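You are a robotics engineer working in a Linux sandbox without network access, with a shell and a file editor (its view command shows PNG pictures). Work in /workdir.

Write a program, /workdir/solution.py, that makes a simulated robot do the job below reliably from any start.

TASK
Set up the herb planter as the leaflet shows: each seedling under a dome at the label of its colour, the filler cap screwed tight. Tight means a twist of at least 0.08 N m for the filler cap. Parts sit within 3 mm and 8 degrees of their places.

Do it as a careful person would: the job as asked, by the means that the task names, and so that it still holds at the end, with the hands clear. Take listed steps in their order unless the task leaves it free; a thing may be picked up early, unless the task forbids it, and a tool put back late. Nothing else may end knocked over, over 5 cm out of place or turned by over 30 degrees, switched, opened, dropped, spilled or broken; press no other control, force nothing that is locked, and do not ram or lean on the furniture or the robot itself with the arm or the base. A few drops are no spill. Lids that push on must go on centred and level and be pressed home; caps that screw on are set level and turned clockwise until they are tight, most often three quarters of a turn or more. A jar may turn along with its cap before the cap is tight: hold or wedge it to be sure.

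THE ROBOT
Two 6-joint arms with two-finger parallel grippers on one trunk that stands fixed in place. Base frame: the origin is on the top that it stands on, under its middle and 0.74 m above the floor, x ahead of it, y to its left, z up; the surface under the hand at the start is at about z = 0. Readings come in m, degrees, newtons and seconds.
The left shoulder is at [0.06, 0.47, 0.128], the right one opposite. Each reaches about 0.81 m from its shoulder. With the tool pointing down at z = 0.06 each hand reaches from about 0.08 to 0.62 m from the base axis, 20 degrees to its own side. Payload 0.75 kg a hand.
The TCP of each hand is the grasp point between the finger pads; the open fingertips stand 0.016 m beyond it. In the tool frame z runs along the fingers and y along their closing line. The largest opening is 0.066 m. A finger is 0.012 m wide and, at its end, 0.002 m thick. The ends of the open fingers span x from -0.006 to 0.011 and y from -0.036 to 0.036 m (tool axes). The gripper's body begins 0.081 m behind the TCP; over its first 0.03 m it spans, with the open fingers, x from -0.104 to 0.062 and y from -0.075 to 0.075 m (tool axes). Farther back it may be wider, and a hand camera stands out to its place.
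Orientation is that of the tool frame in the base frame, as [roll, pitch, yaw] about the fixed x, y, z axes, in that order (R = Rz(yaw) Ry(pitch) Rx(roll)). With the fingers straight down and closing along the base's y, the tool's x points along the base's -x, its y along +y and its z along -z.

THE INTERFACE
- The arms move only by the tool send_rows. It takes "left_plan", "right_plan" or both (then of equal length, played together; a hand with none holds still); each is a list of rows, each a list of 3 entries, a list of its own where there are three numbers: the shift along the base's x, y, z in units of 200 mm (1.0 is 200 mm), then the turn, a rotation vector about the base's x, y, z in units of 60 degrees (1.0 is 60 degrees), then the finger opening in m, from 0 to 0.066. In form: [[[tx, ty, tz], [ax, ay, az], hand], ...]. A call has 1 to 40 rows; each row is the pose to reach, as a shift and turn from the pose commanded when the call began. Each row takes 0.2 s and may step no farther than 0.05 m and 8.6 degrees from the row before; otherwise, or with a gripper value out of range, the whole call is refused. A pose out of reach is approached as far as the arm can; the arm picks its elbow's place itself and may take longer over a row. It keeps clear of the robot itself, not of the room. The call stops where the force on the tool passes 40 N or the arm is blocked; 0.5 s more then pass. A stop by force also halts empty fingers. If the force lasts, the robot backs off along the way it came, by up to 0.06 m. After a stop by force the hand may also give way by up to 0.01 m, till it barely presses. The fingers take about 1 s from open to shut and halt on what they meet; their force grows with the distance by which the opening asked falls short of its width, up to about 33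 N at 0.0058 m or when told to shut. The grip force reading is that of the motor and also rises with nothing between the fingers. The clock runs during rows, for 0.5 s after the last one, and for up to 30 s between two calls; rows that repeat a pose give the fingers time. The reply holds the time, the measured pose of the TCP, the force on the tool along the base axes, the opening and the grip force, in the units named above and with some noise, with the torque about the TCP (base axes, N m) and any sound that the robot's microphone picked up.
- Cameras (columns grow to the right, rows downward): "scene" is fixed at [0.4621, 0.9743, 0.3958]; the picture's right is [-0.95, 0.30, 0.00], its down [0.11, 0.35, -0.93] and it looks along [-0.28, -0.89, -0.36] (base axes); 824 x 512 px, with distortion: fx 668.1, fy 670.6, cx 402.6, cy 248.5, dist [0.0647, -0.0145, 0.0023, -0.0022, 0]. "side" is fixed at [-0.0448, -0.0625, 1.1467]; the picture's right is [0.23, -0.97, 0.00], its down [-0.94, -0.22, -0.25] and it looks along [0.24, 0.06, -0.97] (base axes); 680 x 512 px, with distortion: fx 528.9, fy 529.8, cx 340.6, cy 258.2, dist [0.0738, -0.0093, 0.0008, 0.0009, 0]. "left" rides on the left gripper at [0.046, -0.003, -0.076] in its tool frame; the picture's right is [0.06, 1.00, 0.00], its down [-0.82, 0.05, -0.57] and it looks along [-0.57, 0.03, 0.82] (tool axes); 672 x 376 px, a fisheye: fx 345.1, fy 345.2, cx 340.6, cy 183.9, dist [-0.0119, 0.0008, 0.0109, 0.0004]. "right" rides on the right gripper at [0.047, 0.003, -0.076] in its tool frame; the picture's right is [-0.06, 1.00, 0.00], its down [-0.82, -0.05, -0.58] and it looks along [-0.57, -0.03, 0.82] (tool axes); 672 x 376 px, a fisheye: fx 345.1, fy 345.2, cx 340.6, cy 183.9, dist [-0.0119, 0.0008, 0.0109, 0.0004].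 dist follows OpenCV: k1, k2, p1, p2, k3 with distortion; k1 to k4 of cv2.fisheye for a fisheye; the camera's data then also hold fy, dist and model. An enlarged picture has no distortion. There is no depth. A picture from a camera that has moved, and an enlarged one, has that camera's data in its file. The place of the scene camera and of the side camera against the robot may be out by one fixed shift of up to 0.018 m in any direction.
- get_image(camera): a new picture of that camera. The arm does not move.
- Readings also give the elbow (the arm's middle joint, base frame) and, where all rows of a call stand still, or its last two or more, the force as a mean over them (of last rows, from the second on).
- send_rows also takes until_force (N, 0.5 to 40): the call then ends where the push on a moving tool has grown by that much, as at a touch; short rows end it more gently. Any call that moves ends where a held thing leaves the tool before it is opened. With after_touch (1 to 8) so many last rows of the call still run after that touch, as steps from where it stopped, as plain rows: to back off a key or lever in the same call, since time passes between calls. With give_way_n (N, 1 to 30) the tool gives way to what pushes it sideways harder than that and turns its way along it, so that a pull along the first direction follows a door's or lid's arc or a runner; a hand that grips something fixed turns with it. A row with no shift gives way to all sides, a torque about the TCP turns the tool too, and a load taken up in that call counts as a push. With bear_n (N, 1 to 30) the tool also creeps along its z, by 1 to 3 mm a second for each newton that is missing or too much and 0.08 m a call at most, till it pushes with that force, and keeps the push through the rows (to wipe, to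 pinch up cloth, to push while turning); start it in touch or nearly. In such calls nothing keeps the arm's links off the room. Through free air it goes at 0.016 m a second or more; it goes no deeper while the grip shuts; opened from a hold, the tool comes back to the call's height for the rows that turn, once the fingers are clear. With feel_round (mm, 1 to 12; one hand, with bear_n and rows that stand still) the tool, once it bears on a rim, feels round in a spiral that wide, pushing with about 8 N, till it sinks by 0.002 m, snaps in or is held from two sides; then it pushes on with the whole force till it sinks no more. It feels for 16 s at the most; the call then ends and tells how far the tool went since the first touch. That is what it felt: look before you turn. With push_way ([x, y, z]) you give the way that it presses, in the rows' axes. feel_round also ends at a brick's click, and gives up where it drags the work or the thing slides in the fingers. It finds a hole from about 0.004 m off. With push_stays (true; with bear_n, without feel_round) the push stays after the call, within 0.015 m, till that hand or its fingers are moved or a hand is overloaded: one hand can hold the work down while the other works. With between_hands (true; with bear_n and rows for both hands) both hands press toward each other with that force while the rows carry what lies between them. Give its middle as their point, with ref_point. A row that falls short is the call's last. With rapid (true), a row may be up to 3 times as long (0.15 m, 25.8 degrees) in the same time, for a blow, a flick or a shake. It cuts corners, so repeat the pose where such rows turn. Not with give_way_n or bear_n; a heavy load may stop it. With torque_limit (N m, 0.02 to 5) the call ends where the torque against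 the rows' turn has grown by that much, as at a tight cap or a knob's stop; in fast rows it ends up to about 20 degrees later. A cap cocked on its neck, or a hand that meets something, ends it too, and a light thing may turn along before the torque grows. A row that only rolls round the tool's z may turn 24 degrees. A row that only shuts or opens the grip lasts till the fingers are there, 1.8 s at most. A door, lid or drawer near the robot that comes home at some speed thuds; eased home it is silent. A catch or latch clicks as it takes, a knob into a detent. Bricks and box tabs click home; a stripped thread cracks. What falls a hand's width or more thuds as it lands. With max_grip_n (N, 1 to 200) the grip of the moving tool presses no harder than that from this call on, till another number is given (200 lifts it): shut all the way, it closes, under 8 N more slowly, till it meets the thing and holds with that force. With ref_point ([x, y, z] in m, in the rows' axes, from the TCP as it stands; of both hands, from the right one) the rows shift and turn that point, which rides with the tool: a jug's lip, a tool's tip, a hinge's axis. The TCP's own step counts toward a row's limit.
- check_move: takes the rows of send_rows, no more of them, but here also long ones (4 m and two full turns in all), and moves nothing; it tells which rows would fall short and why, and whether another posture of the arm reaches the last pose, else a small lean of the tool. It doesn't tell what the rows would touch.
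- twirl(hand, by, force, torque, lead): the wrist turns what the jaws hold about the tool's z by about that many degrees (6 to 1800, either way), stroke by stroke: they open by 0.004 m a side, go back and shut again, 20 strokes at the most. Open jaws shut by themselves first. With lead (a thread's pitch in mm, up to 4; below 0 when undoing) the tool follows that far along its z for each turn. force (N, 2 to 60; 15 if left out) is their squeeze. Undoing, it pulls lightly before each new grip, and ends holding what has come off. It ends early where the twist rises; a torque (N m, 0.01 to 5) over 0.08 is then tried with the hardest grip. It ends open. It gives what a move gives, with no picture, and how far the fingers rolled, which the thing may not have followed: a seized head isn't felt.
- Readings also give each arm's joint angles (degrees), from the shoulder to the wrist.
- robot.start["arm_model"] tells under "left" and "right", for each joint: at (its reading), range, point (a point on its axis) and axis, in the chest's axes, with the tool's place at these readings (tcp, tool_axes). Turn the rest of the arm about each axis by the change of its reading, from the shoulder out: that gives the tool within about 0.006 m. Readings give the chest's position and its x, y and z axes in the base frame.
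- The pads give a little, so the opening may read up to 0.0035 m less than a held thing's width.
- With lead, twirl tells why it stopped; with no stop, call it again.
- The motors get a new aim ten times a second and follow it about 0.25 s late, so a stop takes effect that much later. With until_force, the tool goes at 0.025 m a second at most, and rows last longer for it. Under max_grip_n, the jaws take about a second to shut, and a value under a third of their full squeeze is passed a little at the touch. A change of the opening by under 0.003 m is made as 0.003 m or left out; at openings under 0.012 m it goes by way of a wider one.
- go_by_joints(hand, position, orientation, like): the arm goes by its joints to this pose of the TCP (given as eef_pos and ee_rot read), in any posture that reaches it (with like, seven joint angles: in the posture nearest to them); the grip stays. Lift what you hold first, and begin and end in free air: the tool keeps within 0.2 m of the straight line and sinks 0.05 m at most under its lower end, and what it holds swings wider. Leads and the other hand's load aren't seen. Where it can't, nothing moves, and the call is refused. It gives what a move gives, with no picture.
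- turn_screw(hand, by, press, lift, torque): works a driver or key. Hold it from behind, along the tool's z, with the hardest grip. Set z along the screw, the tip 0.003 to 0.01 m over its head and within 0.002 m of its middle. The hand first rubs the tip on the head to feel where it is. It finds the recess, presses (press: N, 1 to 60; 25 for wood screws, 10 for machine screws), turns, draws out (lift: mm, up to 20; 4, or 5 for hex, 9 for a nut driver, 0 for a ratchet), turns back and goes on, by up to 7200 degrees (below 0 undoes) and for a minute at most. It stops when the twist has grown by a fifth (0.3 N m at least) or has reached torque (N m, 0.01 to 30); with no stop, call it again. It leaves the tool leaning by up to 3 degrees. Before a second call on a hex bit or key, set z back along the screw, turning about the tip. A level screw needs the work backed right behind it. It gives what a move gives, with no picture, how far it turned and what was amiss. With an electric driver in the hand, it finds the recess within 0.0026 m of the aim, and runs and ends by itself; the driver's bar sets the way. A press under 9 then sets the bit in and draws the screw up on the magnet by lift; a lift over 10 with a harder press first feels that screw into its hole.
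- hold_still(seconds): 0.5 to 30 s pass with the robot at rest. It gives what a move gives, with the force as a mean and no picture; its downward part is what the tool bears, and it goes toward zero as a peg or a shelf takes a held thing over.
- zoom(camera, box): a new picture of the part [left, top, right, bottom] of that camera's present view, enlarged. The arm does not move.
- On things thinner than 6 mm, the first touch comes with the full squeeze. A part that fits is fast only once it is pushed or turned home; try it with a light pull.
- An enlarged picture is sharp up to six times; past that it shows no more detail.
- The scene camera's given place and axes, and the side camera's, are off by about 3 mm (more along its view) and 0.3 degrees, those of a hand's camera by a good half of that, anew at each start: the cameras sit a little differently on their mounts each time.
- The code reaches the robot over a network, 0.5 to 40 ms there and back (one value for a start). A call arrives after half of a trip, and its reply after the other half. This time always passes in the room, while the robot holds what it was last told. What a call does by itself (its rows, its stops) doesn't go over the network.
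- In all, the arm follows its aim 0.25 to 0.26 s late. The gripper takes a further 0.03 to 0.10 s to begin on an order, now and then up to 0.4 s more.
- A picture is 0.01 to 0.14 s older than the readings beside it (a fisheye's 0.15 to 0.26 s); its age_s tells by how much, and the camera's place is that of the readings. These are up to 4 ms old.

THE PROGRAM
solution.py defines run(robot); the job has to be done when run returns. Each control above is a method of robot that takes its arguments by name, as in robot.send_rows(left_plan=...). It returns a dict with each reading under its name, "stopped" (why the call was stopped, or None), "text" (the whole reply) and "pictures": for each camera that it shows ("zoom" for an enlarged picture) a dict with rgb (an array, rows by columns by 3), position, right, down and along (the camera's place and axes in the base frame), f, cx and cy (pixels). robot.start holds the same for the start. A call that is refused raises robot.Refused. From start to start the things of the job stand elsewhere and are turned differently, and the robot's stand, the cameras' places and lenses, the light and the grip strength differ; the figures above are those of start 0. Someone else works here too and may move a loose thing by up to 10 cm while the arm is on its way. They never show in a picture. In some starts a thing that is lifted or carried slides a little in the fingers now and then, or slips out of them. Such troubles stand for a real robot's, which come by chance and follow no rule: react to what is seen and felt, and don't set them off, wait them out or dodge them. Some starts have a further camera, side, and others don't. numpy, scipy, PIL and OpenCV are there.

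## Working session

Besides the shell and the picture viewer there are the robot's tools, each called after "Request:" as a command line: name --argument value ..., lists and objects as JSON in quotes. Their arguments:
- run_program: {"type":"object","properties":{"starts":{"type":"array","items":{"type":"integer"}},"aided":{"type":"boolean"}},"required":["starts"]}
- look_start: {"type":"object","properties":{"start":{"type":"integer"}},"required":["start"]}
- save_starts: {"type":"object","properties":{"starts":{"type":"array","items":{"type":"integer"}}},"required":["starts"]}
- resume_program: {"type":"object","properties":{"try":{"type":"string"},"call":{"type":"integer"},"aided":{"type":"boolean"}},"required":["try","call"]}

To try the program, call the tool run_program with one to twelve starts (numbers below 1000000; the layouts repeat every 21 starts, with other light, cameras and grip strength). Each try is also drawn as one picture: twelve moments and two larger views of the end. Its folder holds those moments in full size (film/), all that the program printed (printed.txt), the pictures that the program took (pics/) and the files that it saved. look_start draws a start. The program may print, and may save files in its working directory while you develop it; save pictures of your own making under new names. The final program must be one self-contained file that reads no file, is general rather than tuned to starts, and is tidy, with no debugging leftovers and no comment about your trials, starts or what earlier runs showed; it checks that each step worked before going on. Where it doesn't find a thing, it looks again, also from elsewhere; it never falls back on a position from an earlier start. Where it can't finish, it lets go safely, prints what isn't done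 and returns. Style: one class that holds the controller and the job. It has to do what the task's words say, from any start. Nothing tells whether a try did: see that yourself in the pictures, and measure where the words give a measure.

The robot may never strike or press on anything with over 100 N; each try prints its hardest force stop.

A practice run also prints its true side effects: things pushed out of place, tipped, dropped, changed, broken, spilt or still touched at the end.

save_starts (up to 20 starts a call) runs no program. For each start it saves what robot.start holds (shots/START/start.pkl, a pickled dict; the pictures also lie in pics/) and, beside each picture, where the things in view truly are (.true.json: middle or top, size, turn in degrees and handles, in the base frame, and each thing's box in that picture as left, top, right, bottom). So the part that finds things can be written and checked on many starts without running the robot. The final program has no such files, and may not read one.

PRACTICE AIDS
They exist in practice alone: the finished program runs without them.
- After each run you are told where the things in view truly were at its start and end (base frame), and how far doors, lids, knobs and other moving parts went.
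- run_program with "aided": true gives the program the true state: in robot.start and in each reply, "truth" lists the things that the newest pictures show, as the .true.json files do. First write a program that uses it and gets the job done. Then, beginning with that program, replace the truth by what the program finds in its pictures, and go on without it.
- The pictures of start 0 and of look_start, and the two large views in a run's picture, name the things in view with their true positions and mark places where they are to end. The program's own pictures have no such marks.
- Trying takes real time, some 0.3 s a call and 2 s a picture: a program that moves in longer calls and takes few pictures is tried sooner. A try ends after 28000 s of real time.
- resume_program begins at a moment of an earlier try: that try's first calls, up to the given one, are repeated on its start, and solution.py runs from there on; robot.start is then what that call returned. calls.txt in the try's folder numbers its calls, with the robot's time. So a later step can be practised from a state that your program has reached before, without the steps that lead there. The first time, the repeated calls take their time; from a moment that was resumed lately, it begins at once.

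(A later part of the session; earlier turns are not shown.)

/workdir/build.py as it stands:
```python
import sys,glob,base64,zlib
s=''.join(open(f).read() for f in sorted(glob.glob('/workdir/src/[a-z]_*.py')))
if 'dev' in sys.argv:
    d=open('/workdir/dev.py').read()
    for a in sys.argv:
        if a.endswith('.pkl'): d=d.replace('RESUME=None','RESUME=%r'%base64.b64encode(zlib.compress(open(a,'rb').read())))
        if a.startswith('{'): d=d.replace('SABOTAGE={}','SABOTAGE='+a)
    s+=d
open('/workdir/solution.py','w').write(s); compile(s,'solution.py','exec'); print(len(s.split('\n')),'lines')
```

```bash
cd /workdir && sed -n 1,300p src/g_job.py
```

```text
    # -------------------------------------------------------------- finding things

    def review(self, view, apart=()):
        """Corrects the places of the standing things in a view; tells for each whether it is seen."""
        eye, seen = self.eye(view)[:3, 3], {}
        for name in self.things():
            node, T = self.nodes[name], self.place(name)
            if name in ("leaflet", *apart) or node["parent"] in HANDS or np.linalg.norm(T[:3, 3] - eye) > 0.5:
                continue
            if self.in_sight(view, [(node["shape"], T)]):
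                seen[name] = self.track(view, name)
        return seen

    def best_fit(self, view, kind, poses, leeway):
        """Of the fits of a thing near each of these poses, the best that is good enough, in a list."""
        others = self.in_sight(view, self.standing() + self.robot_shapes(view))
        fits = [fit(view, self.shapes[kind], inv(self.eye(view)) @ T, leeway, others) for T in poses]
        fits = [found for found in fits if found and found["share"] > CUES[kind][3] + 0.05 and found["shown"] > 0.55
                and found["pinned"] > 0.06 * found["length"]]
        return sorted(fits, key=lambda found: found["share"] * found["length"])[-1:]

    def candidates(self, view, kind, level, fall=None):
        """Fits of a thing that stands at this level, or that has fallen there and is tipped by about fall degrees;
        the best one for each patch of its colour in a view."""
        model, eye = self.shapes[kind], self.eye(view)
        colour, height, width = GLASS_CUE if kind == "dome" and fall and fall > 90 else CUES[kind][:3]
        alike = [(other, T) for other, T in self.standing(["tank", "deck"] if level else [])
                 if other is SHAPES["leaflet"] or colour in other["colours"] or colour == "glass"]
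        H = self.relation("table", view["hand"] + " camera")[1][3:]
        skew_view = np.sqrt(np.trace(H @ self.cov @ H.T) / 3) / DEG + 0.3
        leeway = spread((6, 6, 2 + 4 * skew_view), (skew_view, skew_view, 4 if kind in SYMMETRY else 0.01))
        if fall is not None:
            leeway = centred(spread(8, 10), model["middle"], np.eye(3))
        rests = frame(UP * level) @ resting(kind, fall, 15 if fall else 10)
        patches = carried(rests, np.array([[*model["middle"][:2], height * MM]]))[:, 0]
        for spot in cue_spots(view, eye, colour, width, patches[0, 2], self.in_sight(view, alike + self.robot_shapes(view))):
            poses = [moved(T, spot - patch) for T, patch in zip(rests, patches)]
            ranked = sweep(view, eye, model, poses, model["radius"] * 0.9 if width >= 20 else 0.03)
            yield from self.best_fit(view, kind, [T for score, T in ranked[:4 if len(poses) > 20 else 2] if score > 0.25], leeway)

    def search(self, view, name):
        """Looks in a view for a thing on the table, or for the planter by its deck."""
        kind = name.split()[0]
        sign, offset = ("deck", self.nodes["deck"]["pose"]) if name == "tank" and "deck" in self.done else (kind, np.eye(4))
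        for found in self.candidates(view, sign, offset[2, 3]):
            T = self.eye(view) @ found["pose"] @ inv(offset)
            level = frame([*T[:2, 3], 0.002 if kind in HERBS else 0], yaw=heading(T))
            inner = apply(level, SHAPES[kind]["middle"] + (SHAPES[kind]["corners"] - SHAPES[kind]["middle"]) * 0.6)
            taken = self.standing(["leaflet", *(["tray"] if kind in HERBS else HERBS if kind == "tray" else [])])
            if clearance(inner, taken + self.fixtures) < 0 or kind in HERBS and band_colour(view, found["pose"]) != kind:
                continue
            turn = heading(self.place(name)) - heading(T) if name in self.nodes else 0
            alike = frame(yaw=turn - wrap(turn, 2 * np.pi / SYMMETRY.get(kind, 24)))
            level, T = level @ alike, T @ alike
            self.add(name, "table", level, spread((80, 80, 2.5 if kind in HERBS else 0.2),
                                                  (0.15, 0.15, 20 if kind in SYMMETRY else 0.01)), kind)
            self.constrain(view["hand"] + " camera", name, np.eye(6), motion(level, T), [4 * MM] * 3 + [2 * DEG] * 3)
            self.track(view, name if sign == kind else sign)
            return

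    def search_fallen(self, view, name):
        """Looks in a view for a part that may lie anyhow, and makes sure of it from more sides."""
        node, kind, eye = self.nodes[name], name.split()[0], self.eye(view)
        middle, last, ends = SHAPES[kind]["middle"], (node["parent"], node["pose"]), node.get("ends", [])
        leeway, former = centred(spread(8, 10), middle, np.eye(3)), apply(self.place(name), middle)
        barred = [thing for thing in self.standing() if thing[0] is SHAPES[kind] or thing[0] is SHAPES["leaflet"]]
        fits = self.best_fit(view, kind, [self.place(parent) @ pose for parent, pose in [last, *ends]], self.nudge(name))
        fits += [found for level in (0, DECK_TOP) for fall in (0, *FALLS.get(kind, ()))
                 for found in self.candidates(view, kind, level, fall)]

        def promise(found):
            point, skin = apply(eye @ found["pose"], middle), apply(eye @ found["pose"], SHAPES[kind]["points"])
            afloat = headroom(skin, self.standing(["leaflet"])) > 0.015
            if afloat or clearance(point[None], barred) < 0.01 or kind in HERBS and band_colour(view, found["pose"]) != kind:
                return 0
            refuted = sum(np.linalg.norm(point - other) < 0.025 for other in self.refuted)
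            return found["share"] ** 3 * found["length"] * np.exp(-np.linalg.norm(point - former) / 0.3 - refuted / 2)

        if not any(map(promise, fits)):
            return
        self.add(name, "table", eye @ max(fits, key=promise)["pose"], 2 * leeway, kind)
        self.track(view, name)
        if not self.attempt(self.verify, view["hand"], name):
            self.refuted.append(apply(self.place(name), middle))
            self.add(name, *last, leeway, kind)
            raise self.lose(name)
        for parent, pose in ends:
            if np.linalg.norm(motion(self.place(parent) @ pose, self.place(name))[:3]) < 6 * MM:
                self.attach(name, parent)

    def verify(self, hand, name):
        """Whether a part shows where it is thought to be, from two sides out of three."""
        model, T, seen = self.nodes[name]["shape"], self.place(name), []
        for bearing in np.arctan2(T[1, 2], T[0, 2]) + np.array([45, 135, 90, 0]) * DEG:
            point = apply(self.place(name), model["middle"])
            self.review(self.inspect(hand, self.in_the_open(point, name), 0.26, 35 * DEG, bearing, [name]), [name])
            seen.append(self.track(self.look(hand, point, 3 * model["radius"]), name, self.nudge(name)))
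            if 2 in (seen.count(True), seen.count(False)):
                break
        return seen.count(True) == 2

    def in_the_open(self, point, name):
        """A point of a thing, raised till no other thing is round or over it."""
        column = point + np.outer(np.arange(15), UP * 0.01)
        covered = np.flatnonzero(clearance(column[:-1, None], self.standing([name])) < 0.01)
        return column[covered.max(initial=-1) + 1]

    def find_leaflet(self, view):
        """The leaflet stands behind the deck; its place matters only for keeping clear of it."""
        eye, model = self.eye(view), SHAPES["leaflet"]
        poses = [frame([0.55, 0, 0], yaw=yaw * DEG) for yaw in range(-102, -77, 3)]
        others = self.in_sight(view, self.standing(["leaflet"]) + self.robot_shapes(view))
        found = fit(view, model, inv(eye) @ sweep(view, eye, model, poses, 0.18)[0][1],
                    spread((10, 8, 1), (0.5, 0.5, 2)), others)
        if found and found["length"] > max(self.nodes["leaflet"]["length"], 60) and found["share"] > CUES["leaflet"][3]:
            T = eye @ found["pose"]
            self.nodes["leaflet"].update(pose=frame([*T[:2, 3], 0], yaw=heading(T)), length=found["length"])

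    def find_sleeve(self, bearing):
        """Turns the tank's frame so that its sleeve, a bright rim round a dark hole, is under the deck's small hole."""
        contrasts = []
        for side in (1, -1):
            home = seat(np.multiply(STEM_HOLE, side), 0)
            top = apply(self.place("tank") @ home, UP * 0.034)
            view = self.inspect(self.nearer_hand(top), top, 0.24, slant=15 * DEG, bearing=bearing)
            self.review(view)
            pose, ring = inv(self.eye(view)) @ self.place("tank") @ home, SHAPES["sleeve"]["edges"]["P"]
            rim, hole = [sample(view["rgb"], project(view["lens"], apply(pose, ring * [k, k, 1]))[None]).sum(-1)
                         for k in (1.12, 0.8)]
            contrasts.append(np.percentile(np.log((rim + 9) / (hole + 9)), 35))
        self.note("sleeve", contrasts)
        if max(contrasts) > max(min(contrasts), 0) + 0.1:
            self.turn_frame("tank", np.pi * np.argmax(contrasts))
            self.add("sleeve", "tank", seat(STEM_HOLE, 0), spread((0.2, 0.2, 0.05), 0.01), "sleeve")

    def find_post(self, bearing):
        """The post stands in the middle of its stand, one way or the other."""
        top, shares = apply(self.place("stand"), UP * 0.15), []
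        view = self.inspect(self.nearer_hand(top), top, 0.2, slant=30 * DEG, bearing=bearing)
        self.review(view)
        view = self.look(view["hand"], top, 0.09)
        for yaw in (0, np.pi / 2):
            self.add("post", "stand", frame([0, 0, 4 * MM], yaw=yaw), spread((0.5, 0.5, 0.3), (0.5, 0.5, 2)), "post")
            found = self.measure(view, "post", spread(0.3, 0.1))
            shares.append(found["share"] if found else np.nan)
        self.nodes["post"].update(pose=frame([0, 0, 4 * MM], yaw=np.argmax(shares) * np.pi / 2), kind=None)
        self.note("post", shares)
        if np.max(shares) > max(np.min(shares) + 0.15, 0.6):
            self.nodes["post"]["kind"] = "post"
            self.track(view, "post")

    def read_labels(self, view):
        """The labels' colours along the deck; their lettering pales them, so they are told apart by rank."""
        pose = inv(self.eye(view)) @ self.place("deck")
        across = np.stack(np.meshgrid(np.arange(-24, 25, 2), np.arange(-59, -47, 2), 14), -1).reshape(-1, 3)
        pixels = project(view["lens"], apply(pose, (across + np.array([[[x, 0, 0]] for x, _ in HOLES])) * MM))
        colours = np.log(sample(view["rgb"], pixels).mean(1) + 4)
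        red, blue = (colours[:, [0, 2]] - colours[:, [1]]).T
        places = [red.argmin(), blue.argmax(), blue.argmin()]
        if sorted(places) == [0, 1, 2] and red.min() < -0.08 and blue.max() > 0.04 and blue.min() < -0.8:
            self.labels = [HERBS[places.index(k)] for k in range(3)]
            self.nodes["deck"]["shape"] = self.shapes["deck"] = deck_shape(self.labels)

    def missing(self):
        found = [name for name, node in self.nodes.items() if node["kind"] and node.get("length", 1)]
        found += ["labels"] * bool(self.labels)
        return [name for name in ("deck", "labels", "tank", "leaflet", *LOOSE, "sleeve", "post") if name not in found]

    def take_in(self, view, wanted=("deck", "tank", *LOOSE)):
        """Learns all that a view tells about the things that are known and those that are missing."""
        self.review(view)
        for name in wanted:
            if name in self.missing() and (name == "deck" or "deck" in self.nodes):
                self.search(view, name)
        if "deck" in self.things() and not self.labels:
            self.read_labels(view)

    def survey(self):
        """Finds every part; the views of the planter, from several sides, also show the arms' errors."""
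        self.add("leaflet", "table", frame([0.5, 0, 0], yaw=-np.pi / 2), spread(0.01, 0.01), "leaflet")
        self.nodes["leaflet"]["length"] = 0
        for hand in HANDS:
            self.attempt(self.park, hand)
        for hand in HANDS:
            for x, y, distance, slant, bearing in SURVEY:
                point = (x, y * SIDE[hand], 0.03 if y else 0.01)
                view = self.attempt(self.inspect, hand, point, distance, slant * DEG, bearing * SIDE[hand] * DEG)
                if view and y:
                    self.take_in(view)
                elif view:
                    self.find_tips(view)
                    self.take_in(view, ["deck", "tank"])
                    if x > 0.4 and "deck" in self.things():
                        self.find_leaflet(view)
            self.attempt(self.park, hand)

    def lose(self, name):
        """Notes that a thing, with what rides on it, is not where it was thought to be."""
        if name in self.done and self.loose(name):
            self.done.remove(name)
        self.nodes[name]["kind"] = None
        self.gone.discard(name)
        return RuntimeError(f"the {name} is not where it was")

    def look_again(self, view, name):
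        """Tries whether a lost thing shows at its old place after all, by itself or by what rides on it."""
        self.nodes[name]["kind"] = name.split()[0]
        if not self.track(view, "deck" if name == "tank" and "deck" in self.done else name, self.nudge(name)):
            self.lose(name)

    def look_for(self, name, tries):
        """One look for a missing thing: from some side where it was last, or at some part of the table."""
        bearing, known = tries * 50 * DEG, "deck" if name == "labels" else name
        handled = "ends" in self.nodes.get(name, {})
        if dict(labels="deck", sleeve="tank", post="stand").get(name) in self.missing():
            return
        if name == "leaflet":
            point = (0.43, 0.06 * np.sin(2 * tries + 1), 0.01)
            return self.find_leaflet(self.inspect(self.nearer_hand(point), point, 0.4, 25 * DEG, np.sin(bearing) / 2))
        if name == "sleeve" and name not in self.nodes:
            return self.find_sleeve(bearing)
        if name == "post" and not handled:
            return self.find_post(bearing)
        near = known in self.nodes and tries < 6
        point = apply(self.place(known), SHAPES[known.split()[0]]["middle"]) if near else GRID[tries % len(GRID)]
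        point = self.in_the_open(point, known)
        view = self.inspect(self.nearer_hand(point), point, 0.28 + 0.08 * (tries % 2), bearing=bearing, about=[known])
        if near and name in self.nodes and not handled:
            self.look_again(view, name)
        if name in self.missing() and name in self.nodes and name.split()[0] in HANDLING and (handled or tries > 2):
            self.search_fallen(view, name)
        if name in self.missing():
            self.take_in(view)

    def find_missing(self, needed):
        """Looks for all that is missing, each thing for a while; it cannot go on without those that are needed."""
        for name in list(self.gone):
            self.lose(name)
        self.searches = {name: count for name, count in self.searches.items() if name in self.missing()}
        while wanted := [name for name in self.missing() if self.searches.get(name, 0) < len(GRID) + 6]:
            self.floor, tries = SAFE_HEIGHT, self.searches.get(wanted[0], 0)
            self.searches[wanted[0]] = tries + 1
            self.attempt(self.look_for, wanted[0], tries)
        self.floor = 0.0
        for name in {"deck", "labels", "tank", *needed} & set(self.missing()):
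            raise RuntimeError(f"the {name} cannot be found")

    def confirm(self, view, name):
        """Makes sure of a part's place in a close view."""
        if not self.track(view, name, self.nudge(name)):
            if self.root(name) == "stand":
                self.lose("stand")
            raise self.lose(name)
        self.review(view, [name])

    def confirm_site(self, view, name):
        """Whether the planter, of which this is a part, still stands where it did; None if the view does not tell."""
        for leeway, play in ((SHOVE / 400, 0), (SHOVE / 10, 3), (SHOVE, 6)):
            self.loosen("tank", leeway)
            self.loosen(view["hand"], np.diag(np.r_[np.zeros(12), play * JOINT_ERROR[12:]] ** 2))
            seen = [result for other, result in self.review(view).items() if other in ("tank", "deck", name)]
            if True in seen or False not in seen:
                return True in seen or None
        return False

    # -------------------------------------------------------------- handling

    def above(self, name, tool, height):
        """The tool's frame, lifted till the fingertips are that far over a part's top."""
        top = apply(self.place(name), self.nodes[name]["shape"]["corners"])[:, 2].max()
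        return moved(tool, UP * (top + height - apply(tool, FINGERTIP)[2]))

    def close_on(self, hand, name, grip):
        """Comes down on a part and takes this grip on it."""
        arm, hold, planned = self.arms[hand], grip["hold"], self.place(name)
        self.make_way(hand)
        arm["opening"] = WIDE_OPEN
        self.travel(hand, self.posture(hand, self.above(name, planned @ hold, 0.022)))
        self.confirm(self.look(hand), name)
        if np.linalg.norm(motion(planned, self.place(name))[:3]) > 0.012:
            raise RuntimeError(f"the {name} was moved")
        arm["opening"] = grip["opening"]
        self.settle(hand, self.above(name, self.place(name) @ hold, 0.005), 3 * MM, 3 * MM, FINGERTIP)
        self.confirm(self.look(hand), name)
        missing = self.settle(hand, self.place(name) @ hold, 1.2 * MM, 0.9 * MM, FINGERTIP, free=False)
        if np.linalg.norm(missing) > 3 * MM:
            raise RuntimeError(f"the fingers met something at the {name}")
        self.grip(hand, 0, max_grip_n=self.nodes[name]["how"]["force"])
        if not -0.005 < arm["width"] - grip["width"] < 0.002:
            raise RuntimeError(f"the {name} is not in the grip")

    def pick(self, hand, name, grip):
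        """Grips a part and lifts it free."""
        node = self.nodes[name]
        self.close_on(hand, name, grip)
        node.update(grip=grip, ends=[(node["parent"], node["pose"])])
        self.attach(name, hand)
        self.arms[hand]["holds"] = name
        self.loosen(name, spread((0.6, 2, 0.4), (1.5, 1.5, 2 if node["kind"] in SYMMETRY else 0.01)))
```

```bash
cd /workdir && sed -n 301,620p src/g_job.py
```

```text
        closing = node["pose"][1, :3]
        rows = [np.r_[closing, np.cross(grip["point"], closing)], np.r_[0, 0, 0, np.cross(UP, closing)]]
        offsets = [-apply(node["pose"], grip["point"])[1], -closing[2]]
        if node["kind"] in SYMMETRY:
            across = np.eye(3)[np.abs(closing[:2]).argmin()]
            rows, offsets = rows + [np.r_[0, 0, 0, np.cross(across, closing)]], offsets + [-closing @ across]
        self.constrain(hand, name, rows, offsets, [0.4 * MM, 1 * DEG, 0.7 * DEG][:len(rows)])
        self.steer(hand, moved(self.place(hand), UP * node["how"]["rise"]))

    def line_up(self, view, name, parent):
        """Corrects a held part's place in the fingers and that of its seat: True if both are seen, False if the
        seat is not where it should show, and else None."""
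        if parent == "table":
            self.review(view)
        site = parent == "table" or self.confirm_site(view, parent)
        held = self.track(view, name, self.slip(name))
        return site and (held or None)

    def watch(self, hand, name, parent, bearing=None):
        """Lets the other hand look at a held part and its seat from the side; tells whether both are seen."""
        foot = self.place(name)[:3, 3]
        seen = self.line_up(self.inspect(OTHER[hand], foot, 0.2, 55 * DEG, bearing, [name, parent]), name, parent)
        if seen is False:
            raise self.lose("tank")
        return self.line_up(self.look(OTHER[hand], foot, 0.11), name, parent) or seen

    def tool_for(self, name, parent, pose):
        """The tool's frame that brings the held part to a pose in its parent's axes."""
        return self.place(parent) @ pose @ inv(self.nodes[name]["pose"])

    def bring_over(self, hand, name, parent, home, careful):
        """Brings the held part right over its seat, looking with both hands till its place there is sure."""
        node, how = self.nodes[name], self.nodes[name]["how"]
        entry = 0 if parent == "table" else how["entry"]
        self.make_way(hand)
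        self.travel(hand, self.posture(hand, self.tool_for(name, parent, moved(home, UP * how["rise"]))))
        self.loosen(name, self.slip(name) / (6 if careful else 30))
        if self.line_up(self.look(hand), name, parent) is False:
            self.watch(hand, name, parent)
            self.make_way(hand)
        self.settle(hand, self.tool_for(name, parent, moved(home, UP * (entry + 0.009))), 3 * MM, 3 * MM, node["pose"][:3, 3])
        sure = self.line_up(self.look(hand), name, parent) and not careful
        for looks in range(3 if parent != "table" else int(name == "post")):
            doubt, bearing = self.doubt(parent, name)
            if sure and doubt < how["slack"] * (0.4, 0.55, 0.7)[looks]:
                break
            sure = self.watch(hand, name, parent, bearing + np.pi / 2) or sure
        if parent != "table" and self.doubt(parent, name)[0] > 1.3 * how["slack"]:
            raise RuntimeError(f"the {name} cannot be lined up with its seat")
        self.settle(hand, self.tool_for(name, parent, moved(home, UP * (entry + 0.003))), how["slack"] / 2, 1.5 * MM,
                    node["pose"][:3, 3])

    def wiggle(self, hand, name, parent, pose, size):
        """Presses the held part toward a pose while circling round it and twisting."""
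        how, turn = self.nodes[name]["how"], np.linspace(0, 4 * np.pi, 21)
        poses = [pose @ frame(swell * how["slack"] * np.array([np.cos(a), np.sin(a), 0]), yaw=swell * how["twist"] * np.sin(1.5 * a))
                 for a, swell in zip(turn, size * np.sqrt(np.abs(np.sin(turn / 4))))]
        self.follow(hand, self.posture(hand, self.tool_for(name, parent, np.array(poses))), free=False)

    def lower(self, hand, name, parent, home):
        """Lowers the held part step by step, working it about where it hangs back; True if it gets home."""
        entry = 0 if parent == "table" else self.nodes[name]["how"]["entry"]
        for height in np.linspace(entry + 0.003, -0.003, int(entry / 0.009 + 2.6))[1:]:
            self.steer(hand, self.tool_for(name, parent, moved(home, UP * height)), free=False)
            for size in (0.9, 1.8, 0):
                behind = motion(self.place(parent) @ home, self.place(name))[2] - max(height, -0.001)
                self.note("lower", name, height, behind + max(height, -0.001))
                if behind < (0.0038 if height > 0 else 0.0025) or not size or not entry:
                    break
                self.wiggle(hand, name, parent, moved(home, UP * height), size)
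            if behind > 0.005:
                return False
        return True

    def put(self, hand, name, parent, home, careful=False):
        """Sets the held part down at frame home in its parent's axes."""
        node, how = self.nodes[name], self.nodes[name]["how"]
        cost, turn = self.grip_costs(hand, name, (self.place(parent) @ home)[None], True)
        if not np.isfinite(cost[0, 0]):
            raise RuntimeError(f"the {name} cannot be set down from this grip")
        self.turn_frame(name, -heading(how["turns"][turn[0, 0]]))
        node["ends"][1:] = [(parent, home)]
        self.bring_over(hand, name, parent, home, careful)
        if not self.lower(hand, name, parent, home):
            self.steer(hand, self.tool_for(name, parent, moved(home, UP * how["rise"])), free=False)
            raise RuntimeError(f"the {name} does not go home")
        self.let_go(hand, name, parent, home)

    def let_go(self, hand, name, parent, home):
        """Leaves the held part at frame home in its parent's axes."""
        node = self.nodes[name]
        self.grip(hand, node["grip"]["opening"])
        self.arms[hand]["holds"] = None
        if parent == "table":
            self.add(name, parent, home, centred(spread((2, 2, 0.2), (0.15, 0.15, 1.5)), (0, 0, 0), home[:3, :3].T), node["kind"])
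        else:
            self.attach(name, parent)
            self.loosen(name, spread((1, 1, 2), (2, 2, 1 if node["kind"] in SYMMETRY else 0.01)))
            self.constrain(parent, name, np.eye(6), motion(node["pose"], home), [0.8 * MM, 0.8 * MM, 2 * MM] + [1 * DEG] * 3)
            self.loosen(self.root(parent), SHOVE / 40)
            if parent == "post":
                self.loosen(parent, SWAY)
        self.withdraw(hand, name)

    def withdraw(self, hand, name):
        """Lifts the open hand off a part and looks how that stands."""
        self.steer(hand, self.above(name, self.place(hand), 0.022))
        self.grip(hand, WIDE_OPEN)
        view, top = self.look(hand), apply(self.place(name), UP * self.nodes[name]["shape"]["high"][2])
        self.review(view, [name])
        if not (self.track(view, name, self.nudge(name)) or self.track(self.look(hand, top, 0.07), name, self.nudge(name))):
            raise self.lose(name)

    def put_aside(self, hand):
        """Sets what a hand holds down on a free spot of the table."""
        name = self.arms[hand]["holds"]
        spots = self.free_spots(name)
        cost = self.grip_costs(hand, name, spots, False)[0][:, 0]
        spots = spots[np.argsort(cost + 3 * np.linalg.norm(spots[:, :3, 3] - self.place(name)[:3, 3], axis=1))[:40]]
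        cost = self.grip_costs(hand, name, spots, True)[0][:, 0]
        if not np.isfinite(cost.min()):
            raise RuntimeError(f"no spot to put the {name} down")
        self.put(hand, name, "table", spots[cost.argmin()])

    def note(self, *facts):
        pass

    def dropped(self, hand):
        """Notes that a part has left the fingers; it is sought first where it came from or was to go, if it was
        over one of these, or else on the table below."""
        name, self.arms[hand]["holds"] = self.arms[hand]["holds"], None
        node, T = self.nodes[name], self.place(name)
        near = [(parent, pose) for parent, pose in node["ends"]
                if np.linalg.norm((self.place(parent) @ pose - T)[:2, 3]) < 0.012]
        parent, pose = (near or [("table", frame([*T[:2, 3], 0], yaw=heading(T)))])[0]
        self.add(name, parent, pose, spread((2, 2, 1), (0.5, 0.5, 2 if node["kind"] in SYMMETRY else 0.01)), node["kind"])
        self.lose(name)

    def recover(self):
        """Brings both hands into free air after a step went wrong; a part that is all but seated is left there."""
        for hand, arm in self.arms.items():
            if name := arm["holds"]:
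                self.grip(hand, 0)
                parent, home = self.nodes[name]["ends"][-1]
                off = motion(self.place(parent) @ home, self.place(name))
                if arm["width"] < self.nodes[name]["grip"]["width"] - 0.005:
                    self.dropped(hand)
                elif np.linalg.norm(off[:2]) < 3 * MM and abs(off[2]) < 7 * MM:
                    self.let_go(hand, name, parent, home)
            if not arm["holds"] and arm["opening"] == 0:
                self.grip(hand, min(arm["width"] + 0.02, WIDE_OPEN))
            if self.room(hand, arm["q"]).min() < 0.012:
                self.steer(hand, moved(self.place(hand), UP * 0.04), free=False)

    def attempt(self, action, *arguments):
        """Does something; if that goes wrong, tells why, gets clear and returns None."""
        try:
            return action(*arguments)
        except (RuntimeError, ValueError) as trouble:
            self.tell(trouble)
        for arm in self.arms.values():
            arm["mishaps"].append(arm["tool"])
        for _ in range(3):
            try:
                return self.recover()
            except (RuntimeError, ValueError) as trouble:
                self.tell(trouble)

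    def tell(self, trouble):
        if str(trouble) != self.trouble:
            print(trouble)
        self.trouble = str(trouble)

    # -------------------------------------------------------------- the job

    def steps(self):
        """Each part with what it goes on and its frame there, in the leaflet's order."""
        yield "float", "tank", seat(STEM_HOLE, 8)
        yield "deck", "tank", seat((0, 0), 64)
        yield "cap", "deck", seat(NECK, 18.5)
        for k in range(3):
            yield f"cup {k + 1}", "deck", seat(HOLES[k], -22)
        for k in range(3):
            yield (self.labels or HERBS)[k], f"cup {k + 1}", seat((0, 0), 4)
        for k in range(3):
            yield f"dome {k + 1}", f"cup {k + 1}", seat((0, 0), 39)
        yield "post", "deck", seat(SOCKET, 15)
        yield "hood", "post", seat((0, 0), 134)

    def seated(self, name, parent, home):
        if name not in self.things() or self.nodes[name]["parent"] != parent:
            return False
        pose, corners = self.nodes[name]["pose"], self.nodes[name]["shape"]["corners"]
        off, proud = motion(home, pose), (apply(pose, corners) - apply(home, corners))[:, 2].max()
        turn = np.linalg.norm(off[3:]) if name in SYMMETRY else tilt(pose)
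        return np.linalg.norm([*off[:2], max(off[2], 0)]) < 2.6 * MM and proud < 2.9 * MM and turn < 5 * DEG

    def install(self, name, parent, home, tries):
        """Takes a part to its seat, or to a spot on the table from where that can be reached."""
        goal = self.place(parent) @ home
        for hand in HANDS:
            if self.arms[hand]["holds"]:
                if tries % 5 and np.isfinite(self.grip_costs(hand, name, goal[None], True)[0][0, 0]):
                    return self.put(hand, name, parent, home, careful=True)
                return self.put_aside(hand)
        way = self.plan(name, goal)
        if not np.isfinite(way["cost"]):
            raise RuntimeError(f"no way to bring the {name} to its place")
        self.pick(way["hand"], name, way["grip"])
        self.put(way["hand"], name, *((parent, home) if way["spot"] is None else ("table", way["spot"])))

    def plan_stroke(self):
        """The hand, and its frame on the cap, from which it can turn farthest clockwise; with that angle."""
        yaws = -np.arange(72) * 10 * DEG
        holds = joint(2, yaws) @ frame([0, 0, 0.02], tool_axes(0))
        options = []
        for hand in HANDS:
            q = self.posture(hand, self.place("cap") @ holds)
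            others = self.standing(["cap", "deck", "tank"]) + self.fixtures
            room = headroom(carried(self.place("cap") @ holds, hand_points(0.05)), others)
            cost = strain(q) + crowding(room, 5 * MM, 20 * MM) + self.shyness(hand, q)
            for first in range(36):
                count = np.argmin((cost[first:] < 1.5) & (q[first:, 5] >= q[first, 5]) & (yaws[first] - yaws[first:] < 5.5))
                options.append((min(count, 25) - 10 * cost[first], hand, holds[first], (count - 1) * 10 * DEG))
        return max(options, key=lambda option: option[0])[1:]

    def screw_cap(self):
        """One stroke on the cap; True if the cap is then down on the deck and has twice stood the twist."""
        hand, hold, angle = self.plan_stroke()
        if angle < 30 * DEG:
            raise RuntimeError("no room to turn the cap")
        grip = dict(HANDLING["cap"]["grips"][0], hold=hold)
        self.close_on(hand, "cap", grip)
        arm, start, stop, tight = self.arms[hand], self.arms[hand]["q"], -np.inf, False
        sink = self.posture(hand, moved(self.place(hand), -UP * MM)) - start

        def at(turn):
            return start + sink * (1 + CAP_PITCH * turn / (2 * np.pi)) + turn * np.eye(6)[5]

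        for _ in range(12):
            turns = np.arange(arm["q"][5] - start[5], angle, 3 * DEG)[1:34]
            if tight or len(turns) < 3:
                break
            if self.follow(hand, [at(turn) for turn in turns], free=False, torque_limit=TIGHT)["stopped"]:
                tight, stop = arm["q"][5] - stop < 8 * DEG, arm["q"][5]
            else:
                self.follow(hand, [at(arm["q"][5] - start[5] - 1.5 * DEG)], free=False)
        self.note("screw", (arm["q"][5] - start[5]) / DEG, (stop - start[5]) / DEG, tight)
        self.grip(hand, grip["opening"])
        self.loosen("cap", spread((0.5, 0.5, 2), (1, 1, 0.01)))
        self.loosen("tank", SHOVE / 4)
        self.withdraw(hand, "cap")
        return tight and self.nodes["cap"]["pose"][2, 3] < 15.6 * MM

    def work_on(self, name, parent, home, tries):
        """One try at a step; True once it is done."""
        self.find_missing([name, parent] + ["sleeve"] * (name == "float"))
        if not self.seated(name, parent, home):
            self.install(name, parent, home, tries)
        if not self.seated(name, parent, home):
            return False
        if name == "cap":
            return self.screw_cap()
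        self.constrain(parent, name, np.eye(6)[2:3], motion(self.nodes[name]["pose"], home)[2:3], [0.3 * MM])
        return True

    def finish(self, name, parent, home):
        """Works at one step till it is done, making good what goes wrong; False if it cannot be done."""
        self.refuted.clear()
        for arm in self.arms.values():
            arm["mishaps"].clear()
        if any(self.attempt(self.work_on, name, parent, home, tries) for tries in range(14)):
            self.done.append(name)
        return name in self.done

    def remaining(self):
        return [(name, parent, home) for name, parent, home in self.steps() if name not in self.done]

    def look_over(self, hand):
        """Looks at the finished planter; a part that has left its place is to be done again."""
        self.make_way(hand)
        self.review(self.inspect(hand, apply(self.place("deck"), UP * 0.06), 0.34, 45 * DEG, about=self.things()))
        for name in self.gone & set(self.done):
            self.tell(self.lose(name))

    def run(self):
        self.survey()
        for _ in range(2 * len(self.remaining())):
            if not self.remaining():
                for hand in HANDS:
                    self.attempt(self.look_over, hand)
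            if not self.remaining() or not self.finish(*self.remaining()[0]):
                break
        for hand in HANDS * 3:
            if self.arms[hand]["holds"]:
                self.attempt(self.put_aside, hand)
        for hand in HANDS:
            self.attempt(self.make_way, hand)
        left = [name for name, _, _ in self.remaining()]
        print("Not done: " + ", ".join(left) if left else "The planter is set up.")


def run(robot):
    Planter(robot).run()
```

```bash
cd /workdir && cat show.sh; W=200 ./show.sh 016 63 395 425 | grep -v "^ *[0-9]* *[0-9]* *[0-9]* *\(cup\|dome\|green\|purple\|yellow\|float\|cap\|tray\|stand\)" | cut -c1-200 | head -90
```

```text
#!/bin/bash
# show.sh RUN START from to [grep]
awk -v a=$3 -v b=$4 '$1>=a && $1<=b' runs/$1_start$2/dev.txt | grep -E "${5:-.}" | sed -E 's/\[ +/[/g; s/ +/ /g' | cut -c1-${W:-170}
 395 1032 1242 steer right free miss [-0.40 0.07 -0.65] rot [0.09 0.05 0.25] z 197.9
 397 1046 1254 travel right miss [-0.19 -0.02 0.09 0.32 -0.27 0.18] q [64.66 26.23 49.07 9.55 80.48 158.33]
 398 1046 1256 look right tcp [266.52 59.46 272.11]
 398 1046 1257 deck True sh 0.73 len 74 shown 0.21 chi 0.7 d [-0.21 -0.47 -0.42] [-0.02 -0.14 0.08] err [5.11 0.37 3.11] tilt 0.1/0 yaw 0.6
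 398 1046 1260 post True sh 0.90 len 86 shown 0.89 chi 3.9 d [1.85 -0.71 1.43] [-0.56 -0.54 -0.32] err [4.43 1.07 0.88] tilt 0.4/1 yaw 0.6
 399 1049 1262 steer right free miss [-0.06 -0.12 -0.22] rot [0.38 0.12 0.21] z 262.4
 400 1049 1265 look right tcp [267.20 60.76 262.60]
 400 1049 1265 deck True sh 0.73 len 74 shown 0.21 chi 1.0 d [-0.12 -0.47 -0.29] [0.00 -0.07 0.03] err [4.96 0.44 3.11] tilt 0.1/0 yaw 0.6
 400 1049 1266 post True sh 0.65 len 69 shown 0.72 chi 22.0 d [13.54 -3.48 1.73] [-1.28 -4.79 0.24] err [3.64 -7.42 2.81] tilt 5.8/1 yaw 0.8
 400 1049 1266 doubt deck post 5.26
 401 1058 1272 travel left miss [0.03 0.20 -0.08 0.17 0.19 0.00] q [-34.47 19.77 83.44 -44.57 87.75 107.79]
 402 1058 1274 look left tcp [334.85 116.10 181.63]
 402 1058 1275 deck True sh 0.86 len 135 shown 0.27 chi 1.9 d [-0.53 -0.30 0.14] [0.09 0.14 0.16] err [4.81 0.67 3.12] tilt 0.1/0 yaw 0.6
 402 1058 1280 post True sh 0.95 len 129 shown 0.86 chi 24.8 d [-14.35 0.53 -0.84] [0.18 4.70 0.72] err [4.17 0.75 0.68] tilt 0.7/1 yaw 1.4
 403 1058 1284 look left zoom tcp [335.05 115.97 181.38]
 403 1058 1285 deck True sh 0.92 len 185 shown 0.18 chi 3.5 d [0.23 0.50 0.16] [0.04 0.12 0.08] err [5.12 0.55 3.12] tilt 0.1/0 yaw 0.6
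 403 1058 1290 post True sh 0.81 len 63 shown 0.37 chi 16.2 d [-1.64 0.10 1.49] [0.26 0.55 0.31] err [5.21 0.49 3.08] tilt 0.6/1 yaw 1.4
 403 1058 1290 doubt deck post 1.56
 405 1073 1302 travel left miss [0.13 -0.08 -0.13 -0.04 0.17 0.09] q [-64.70 -27.17 124.15 3.09 48.23 -4.93]
 406 1073 1304 look left tcp [211.84 177.73 224.54]
 406 1073 1305 deck True sh 0.96 len 143 shown 0.37 chi 1.7 d [-0.41 -0.72 -0.04] [-0.15 0.02 -0.20] err [4.86 0.76 3.12] tilt 0.1/0 yaw 0.6
 406 1073 1308 post True sh 0.87 len 102 shown 0.90 chi 4.4 d [-0.75 0.62 -0.74] [0.17 0.25 -0.44] err [4.45 1.82 2.28] tilt 0.5/1 yaw 0.7
 407 1073 1311 look left zoom tcp [211.93 177.61 224.90]
 407 1073 1312 deck False sh 0.96 len 139 shown 0.16 chi 25.5 d [0.04 0.46 1.51] [-0.01 -0.08 0.12] err [4.94 0.69 3.12] tilt 0.1/0 yaw 0.5
 407 1073 1316 deck True sh 0.97 len 134 shown 0.15 chi 1.1 d [-0.63 -0.50 1.46] [-0.04 -0.01 0.10] err [5.44 0.89 3.12] tilt 0.1/0 yaw 0.6
 407 1073 1318 post True sh 1.00 len 69 shown 0.35 chi 6.4 d [-1.35 0.14 -0.94] [0.09 0.17 0.40] err [4.27 1.87 1.79] tilt 0.6/1 yaw 1.1
 407 1073 1318 doubt deck post 0.50
 407 1073 1318 doubt deck post 0.50
 408 1078 1322 steer right free miss [-0.78 -0.62 -0.81] rot [0.16 -0.26 -0.02] z 255.8
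 409 1079 1323 steer right free miss [0.36 0.52 1.00] rot [0.09 0.34 -0.10] z 255.8
 410 1080 1325 steer right free miss [0.05 0.06 0.15] rot [0.15 0.04 -0.01] z 255.8
 410 1080 1325 OVER post deck [0.17 0.29 29.84 0.12 -0.04 -0.08] err [4.49 1.64 1.70] tilt 0.1/0 yaw 0.4 | err [5.33 -0.49 3.12] tilt 0.1/0 yaw 0.5
 411 1082 1327 steer right touch miss [0.67 -1.32 -4.55] rot [0.04 -0.45 0.22] z 247.5
 411 1082 1327 lower post 0.0217 0.0264
 411 1082 1327 WIGGLE post 0.9000
 412 1087 1338 lower post 0.0217 0.0203
 413 1088 1341 steer right touch miss [0.68 -0.13 1.77] rot [-0.04 0.07 -0.19] z 239.3
 413 1088 1341 lower post 0.0135 0.0117
 414 1090 1343 steer right touch miss [1.17 0.46 -0.88] rot [-0.03 -0.12 0.22] z 231.0
 414 1090 1343 lower post 0.0052 0.0062
 415 1091 1346 steer right touch miss [0.38 -1.82 -4.71] rot [0.03 -0.61 0.10] z 222.8
 415 1091 1346 lower post -0.0030 0.0018
 415 1091 1346 WIGGLE post 0.9000
 416 1097 1357 lower post -0.0030 0.0016
 416 1097 1357 WIGGLE post 1.8000
 417 1102 1368 lower post -0.0030 0.0017
 418 1104 1370 grip right 0.0320 width 31.9
 419 1106 1371 steer right free miss [0.08 1.17 -1.89] rot [0.14 0.05 -0.05] z 274.6
 420 1107 1372 grip right 0.0660 width 65.9
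 421 1107 1374 look right tcp [266.72 56.86 277.96]
 421 1107 1375 deck True sh 0.86 len 185 shown 0.45 chi 2.7 d [-2.06 -0.24 0.25] [-0.09 0.05 0.02] err [5.11 1.02 3.12] tilt 0.1/0 yaw 0.5
 421 1107 1377 post True sh 0.73 len 49 shown 0.98 chi 2.1 d [-0.09 0.05 2.89] [-0.03 0.25 -0.11] err [5.19 1.16 1.81] tilt 0.3/0 yaw 0.6
 421 1107 1377 DONE post [-0.06 0.00 0.12] [0.02 0.17 0.08] {'name': 'lamp post', 'centre': [0.263, 0.07, 0.159], 'size': [0.02, 0.012, 0.16], 'yaw': 86.0, 'tilt': 0, 'foot_top_z': [0.079, 0.239]}
 421 1107 1377 STATE before hood 421
 421 1107 1377 PLAN hood left lean 0 w 34 z 20 cost 0.3 None
 423 1120 1385 travel right miss [0.29 0.14 0.02 -0.15 0.21 0.26] q [7.36 -23.95 99.83 -0.93 107.07 7.88]
 424 1127 1388 travel left miss [-0.09 0.16 -0.18 0.05 -0.28 0.02] q [-13.49 15.41 100.76 -0.39 64.07 -11.62]
 425 1127 1390 look left tcp [457.08 377.15 70.02]
 425 1127 1391 hood True sh 0.99 len 127 shown 0.37 chi 0.5 d [0.15 -0.15 -0.33] [-0.20 0.02 -0.01] err [3.18 2.29 0.05] tilt 0.1/0 yaw 0.0
```

```bash
cd /workdir && cat tmp/ed2.py; python3 build.py >/dev/null; awk 'length>120{print FILENAME":"FNR": "length": "$0}' src/*.py; python3 -m pyflakes solution.py 2>&1 | head; python3 -m pycodestyle --max-line-length=120 solution.py 2>&1 | head -5; grep -n "note(" src/*.py; grep -n '"residual"\|"quality"\|\["d"\]\|"edges"\]' src/*.py | cut -c1-150; python3 build.py dev
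```

```text
import os; os.chdir('/workdir/src')
A='a_geom.py'; B='b_parts.py'; C='c_vision.py'; D='d_arm.py'; E='e_ways.py'; F='f_planter.py'; G='g_job.py'; DEV='../dev.py'
def sub(f,a,b,n=1):
    s=open(f).read(); assert s.count(a)==n,(f,a,s.count(a)); open(f,'w').write(s.replace(a,b))
def between(f,a,b,new):
    s=open(f).read(); i=s.index(a); j=s.index(b,i); open(f,'w').write(s[:i]+new+s[j:])
src/b_parts.py:155: 121:     edges = box_edges(*board, "wood", crease=True, spacing=2.5, rounding=0.8) + box_edges(*socket, "white", rounding=0.9)
src/b_parts.py:181: 125:     profile = [(0, 0), (17.5, 0), (23, 36), (28.9, 36), (28.9, 39), (25.7, 39), (25.7, 45.5), (23.7, 48), (21, 48), (21, 30)]
src/b_parts.py:264: 122:               solid([(x + dx, y, z) for x, z in ((0, 90), (-200, 700)) for dx in (-22, 22) for y in (-22, 22)], "black")],
src/d_arm.py:11: 122: JOINT_ERROR = np.array([1.5, 1.5, 1.5, 4, 4, 4, 0.01, 0.3, 0.3, 0.3, 0.3, 0.01, 0.04, 0.05, 0.05, 0.08, 0.08, 0.08]) * DEG
src/e_ways.py:15: 122: LOOSE = ("stand", "hood", "tray", "cap", "float", *HERBS, *(f"{kind} {k}" for kind in ("cup", "dome") for k in (1, 2, 3)))
src/f_planter.py:176: 121:         """At each of these postures, how near the arm and what it holds come to each obstacle, and last to the floor."""
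src/f_planter.py:380: 125:             if distance < model["radius"] or np.arccos(middle[2] / distance) < field + np.arcsin(model["radius"] / distance):
src/f_planter.py:495: 126:                 rest = np.hstack([carried(tools[some], PALM["points"]), carried(self.body(hand, q[some])[1], LINK["points"])])
src/g_job.py:37: 125:         for spot in cue_spots(view, eye, colour, width, patches[0, 2], self.in_sight(view, alike + self.robot_shapes(view))):
src/g_job.py:40: 130:             yield from self.best_fit(view, kind, [T for score, T in ranked[:4 if len(poses) > 20 else 2] if score > 0.25], leeway)
src/g_job.py:45: 124:         sign, offset = ("deck", self.nodes["deck"]["pose"]) if name == "tank" and "deck" in self.done else (kind, np.eye(4))
src/g_job.py:51: 121:             if clearance(inner, taken + self.fixtures) < 0 or kind in HERBS and band_colour(view, found["pose"]) != kind:
src/g_job.py:68: 121:         fits = self.best_fit(view, kind, [self.place(parent) @ pose for parent, pose in [last, *ends]], self.nudge(name))
src/g_job.py:75: 125:             if afloat or clearance(point[None], barred) < 0.01 or kind in HERBS and band_colour(view, found["pose"]) != kind:
src/g_job.py:341: 126:         self.settle(hand, self.tool_for(name, parent, moved(home, UP * (entry + 0.009))), 3 * MM, 3 * MM, node["pose"][:3, 3])
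src/g_job.py:356: 133:         poses = [pose @ frame(swell * how["slack"] * np.array([np.cos(a), np.sin(a), 0]), yaw=swell * how["twist"] * np.sin(1.5 * a))
src/g_job.py:395: 130:             self.add(name, parent, home, centred(spread((2, 2, 0.2), (0.15, 0.15, 1.5)), (0, 0, 0), home[:3, :3].T), node["kind"])
src/g_job.py:399: 125:             self.constrain(parent, name, np.eye(6), motion(node["pose"], home), [0.8 * MM, 0.8 * MM, 2 * MM] + [1 * DEG] * 3)
src/g_job.py:411: 124:         if not (self.track(view, name, self.nudge(name)) or self.track(self.look(hand, top, 0.07), name, self.nudge(name))):
src/g_job.py:436: 122:         self.add(name, parent, pose, spread((2, 2, 1), (0.5, 0.5, 2 if node["kind"] in SYMMETRY else 0.01)), node["kind"])
src/g_job.py:523: 124:                 count = np.argmin((cost[first:] < 1.5) & (q[first:, 5] >= q[first, 5]) & (yaws[first] - yaws[first:] < 5.5))
python3.13: No module named pyflakes
python3.13: No module named pycodestyle
src/g_job.py:132:        self.note("sleeve", contrasts)
src/g_job.py:148:        self.note("post", shares)
src/g_job.py:367:                self.note("lower", name, height, behind + max(height, -0.001))
src/g_job.py:425:    def note(self, *facts):
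src/g_job.py:548:        self.note("screw", (arm["q"][5] - start[5]) / DEG, (stop - start[5]) / DEG, tight)
src/c_vision.py:54:    e = model["edges"]
src/f_planter.py:393:        if found is None or found["edges"]["weight"].sum() < 14:
src/g_job.py:128:            pose, ring = inv(self.eye(view)) @ self.place("tank") @ home, SHAPES["sleeve"]["edges"]["P"]
2197 lines
```

```bash
cd /workdir && cat exp/smoke.py; cat exp/dry.py; cat exp/ev.py; cat exp/stats.py
```

```text
exec(open('/workdir/exp/rp.py').read())
import time
P,log=load('012',23); t=time.time()
for n,v in views(P,log,62):
    if v['blur']==1:
        P.find_tips(v); P.take_in(v)
        if n<8 and 'deck' in P.things(): P.find_leaflet(v)
print('missing',P.missing(),'%.0fs'%(time.time()-t))
P,log=load('012',27,250)
P.refuted=[]
for a in P.arms.values(): a['mishaps']=[]
P.nodes['purple']['kind']=None
def stop(*a,**k): raise StopIteration
P.inspect=stop
for n,v in views(P,log,255):
    if n<251: continue
    P.review(v); t=time.time()
    try: P.search_fallen(v,'purple'); print(n,'none')
    except StopIteration: T=P.place('purple'); print(n,apply(T,SHAPES['purple']['middle'])/MM,tilt(T)/DEG,np.arctan2(T[1,2],T[0,2])/DEG,[ (u['centre'],u['tilt']) for u in P.truth if 'shiso' in u['name']],'%.1fs'%(time.time()-t))
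    P.nodes['purple']['kind']=None
# dry run: a perfect robot with blank pictures, to catch coding errors
import sys,os,pickle
os.chdir('/workdir/tmp'); exec(open('/workdir/solution.py').read())
class R:
    class Refused(Exception): pass
    def __init__(s,k):
        import json,glob
        s.start=pickle.load(open(f'/workdir/shots/{k}/start.pkl','rb')); s.T={h:read_frame(s.start,h) for h in HANDS}; s.w={h:.066 for h in HANDS}
        out=[]
        for f in sorted(glob.glob(f'/workdir/shots/{k}/pics/*.true.json')):
            for t in json.load(open(f))['things']:
                if not any(u['name']==t['name'] and np.allclose(u['centre'],t['centre'],atol=.003) for u in out): out.append(t)
        s.start['truth']=out; s.M={h:inv(s.T[h])@camera_frame(s.start['pictures'][h]) for h in HANDS}
    def reply(s):
        r=dict(stopped=None,text='',t=0,left_ft_torque=0,right_ft_torque=0,left_contact_force=0,right_contact_force=0)
        for h in HANDS: r.update({h+'_eef_pos':s.T[h][:3,3],h+'_ee_rot':Rotation.from_matrix(s.T[h][:3,:3]).as_euler('xyz',degrees=True),h+'_grip_width':s.w[h]})
        return r
    def send_rows(s,**k):
        for h in HANDS:
            if h+'_plan' in k:
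                rows=k[h+'_plan']; p,Q=np.zeros(3),np.eye(3); assert len(rows)<=40
                for a,b,c in rows:
                    P,W=np.array(a)*.2,rot(np.array(b)*60*DEG); assert np.linalg.norm(P-p)<=.05 and np.linalg.norm(rotvec(W@Q.T))<=8.6*DEG; p,Q=P,W
                s.T[h]=frame(s.T[h][:3,3]+p,Q@s.T[h][:3,:3]); s.w[h]=c or D.cur
        return dict(s.reply(),stopped='torque' if 'torque_limit' in k and np.random.rand()<.3 else None)
    def twirl(s,**k): return s.reply()
    def get_image(s,camera):
        C=s.T[camera]@s.M[camera]; return dict(text='',pictures={camera:dict(s.start['pictures'][camera],position=C[:3,3],right=C[:3,0],down=C[:3,1],along=C[:3,2])})
    def zoom(s,camera,box): return dict(text='',pictures=dict(zoom=s.get_image(camera)['pictures'][camera]))
class Dry(Dev):
    def track(s,view,name,leeway=None): return True
    def search(s,view,name):
        kind=name.split()[0]; c=[t for t in s.truth if KIND.get(t['name'])==kind.replace('stand','post')]; t=c[min(len(c)-1,int(name[-1])-1 if ' ' in name else 0)]
        s.add(name,'table',truthT(t),spread(1,1),kind)
    def find_leaflet(s,view):
        lf=pickle.load(open('/workdir/exp/leaf.pkl','rb'))[int(sys.argv[1])]; s.k=getattr(s,'k',0)+1
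        if s.k>3: s.nodes['leaflet'].update(pose=frame([lf[1],lf[2],0],yaw=lf[3]),length=100)
    def read_labels(s,view): s.labels=list(HERBS)
    def find_sleeve(s,view): super().find_sleeve(view); s.add("sleeve","tank",seat(STEM_HOLE,0),spread(.1,.1),"sleeve")
    def find_post(s,view): super().find_post(view); s.search(view,'post')
    def screw_cap(s): super().screw_cap(); return True
    def leads(s,hand,q): return np.zeros(6),np.zeros(6)
    def doubt(s,a,b): return 1e-4,0.
    def learn_leads(s,*a): pass
    def close_on(s,hand,name,grip): s.cur=grip['width']; super().close_on(hand,name,grip)
D=Dry(R(int(sys.argv[1]))); D.run()
import sys,re,glob
run=sys.argv[1]; ks=sys.argv[2:] or [f.split('start')[1] for f in sorted(glob.glob(f'/workdir/runs/{run}_start*'))]
for k in ks:
    out=[]; last=None; rep=0; after=False
    for l in open(f'/workdir/runs/{run}_start{k}/dev.txt'):
        w=l.split()
        if len(w)<4: continue
        if w[3]=='MISSING': after=True
        t=re.sub(r'\[ +','[',' '.join(w[3:])); t=re.sub(r'(-?\d+)\.\d\d(?=[ \]])',r'\1',t)
        if w[3] in('TROUBLE','SABOTAGE','FAILED','WIGGLE') or w[3]=='DROPPED' and w[4]!='to' or w[3]=='FOUND' and after or w[3]=='MISSING' and len(w[4])>2:
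            if t=='TROUBLE sabotage': continue
            t=t.replace('TROUBLE ','!').replace('the ','').replace(' is not where it was',' lost').replace('arm was stopped: stopped in row','row').replace('; commanded pose is now measured one','').replace('(readings are from after stop)','')
            if w[3]=='FAILED': m=re.search(r"'centre': (\[.*?\]).*'tilt': (\d+)",l); t=' '.join(w[3:5])+(' %s %s'%m.groups() if m else '')
            if w[3]=='FOUND': t=re.sub(r' yaw.*','',t)
            if t==last: rep+=1; continue
            if rep: out[-1]+=' x%d'%(rep+1)
            last,rep=t,0; out.append(w[0]+' '+t[:90])
    print('==',k,' | '.join(out)[:int(__import__('os').environ.get('W',1100))])
# stats.py RUN : seats, lags, wiggles, doubts, misses of the vision
exec(open('/workdir/exp/rp.py').read())
import re,collections
C=lambda:collections.defaultdict(list)
L,F,D,Z,W,S,O=C(),C(),C(),C(),C(),C(),C(); kd=lambda n:'seed' if n in HERBS else n
num=lambda s:np.array([float(x) for x in re.findall(r'-?\d+\.\d+',s)])
for f in sorted(glob.glob(f'/workdir/runs/{sys.argv[1]}_start*/dev.txt')):
    k=f.split('start')[1].split('/')[0]
    for l in open(f):
        if m:=re.search(r'lower (\w+)(?: \d)? (\S+) (\S+)',l):
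            h,r=float(m[2])*1e3,float(m[3])*1e3; (F if h<-2 else L)[kd(m[1])].append(r if h<-2 else r-h)
        if m:=re.search(r'doubt .*?(\w+)(?: \d)? (\d+\.\d+)$',l): D[kd(m[1])].append(float(m[2]))
        if m:=re.search(r'WIGGLE (\w+)',l): W[kd(m[1])].append(k+':'+l[:4].strip())
        if m:=re.search(r'OVER (\w+)',l): O[kd(m[1])].append(1)
        if m:=re.search(r'DONE (\w+)(?: \d)? \[(.*?)\] \[(.*?)\]',l):
            d=np.r_[num(m[2])*MM,num(m[3])*DEG]; c=SHAPES[m[1]]['corners']
            Z[kd(m[1])].append([np.hypot(*d[:2])/MM,(apply(step(d),c)-c)[:,2].max()/MM,np.linalg.norm(d[3:5])/DEG])
        if m:=re.search(r'    (\w+)(?: \d)? +(True|False) sh (\S+) len +(\d+) shown (\S+)',l): S[kd(m[1])].append((m[2]=='True',float(m[3])))
for k in F:
    z=np.array(Z[k] or [[0,0,0]])
    print(k.ljust(5),len(O[k]),'lag',np.percentile(L[k] or [0],[50,90,100]).round(1),'end',np.percentile(F[k],[0,50,100]).round(1),'doubt',len(D[k]),np.percentile(D[k] or [0],[50,100]).round(2),'side %.1f'%z[:,0].max(),'proud',np.sort(z[:,1])[-3:].round(1),'tilt %.1f'%z[:,2].max(),'wig',*W[k])
print(' '.join('%s %d%%/%.2f'%(k,100*np.mean([a for a,b in v]),np.median([b for a,b in v])) for k,v in S.items()))
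```

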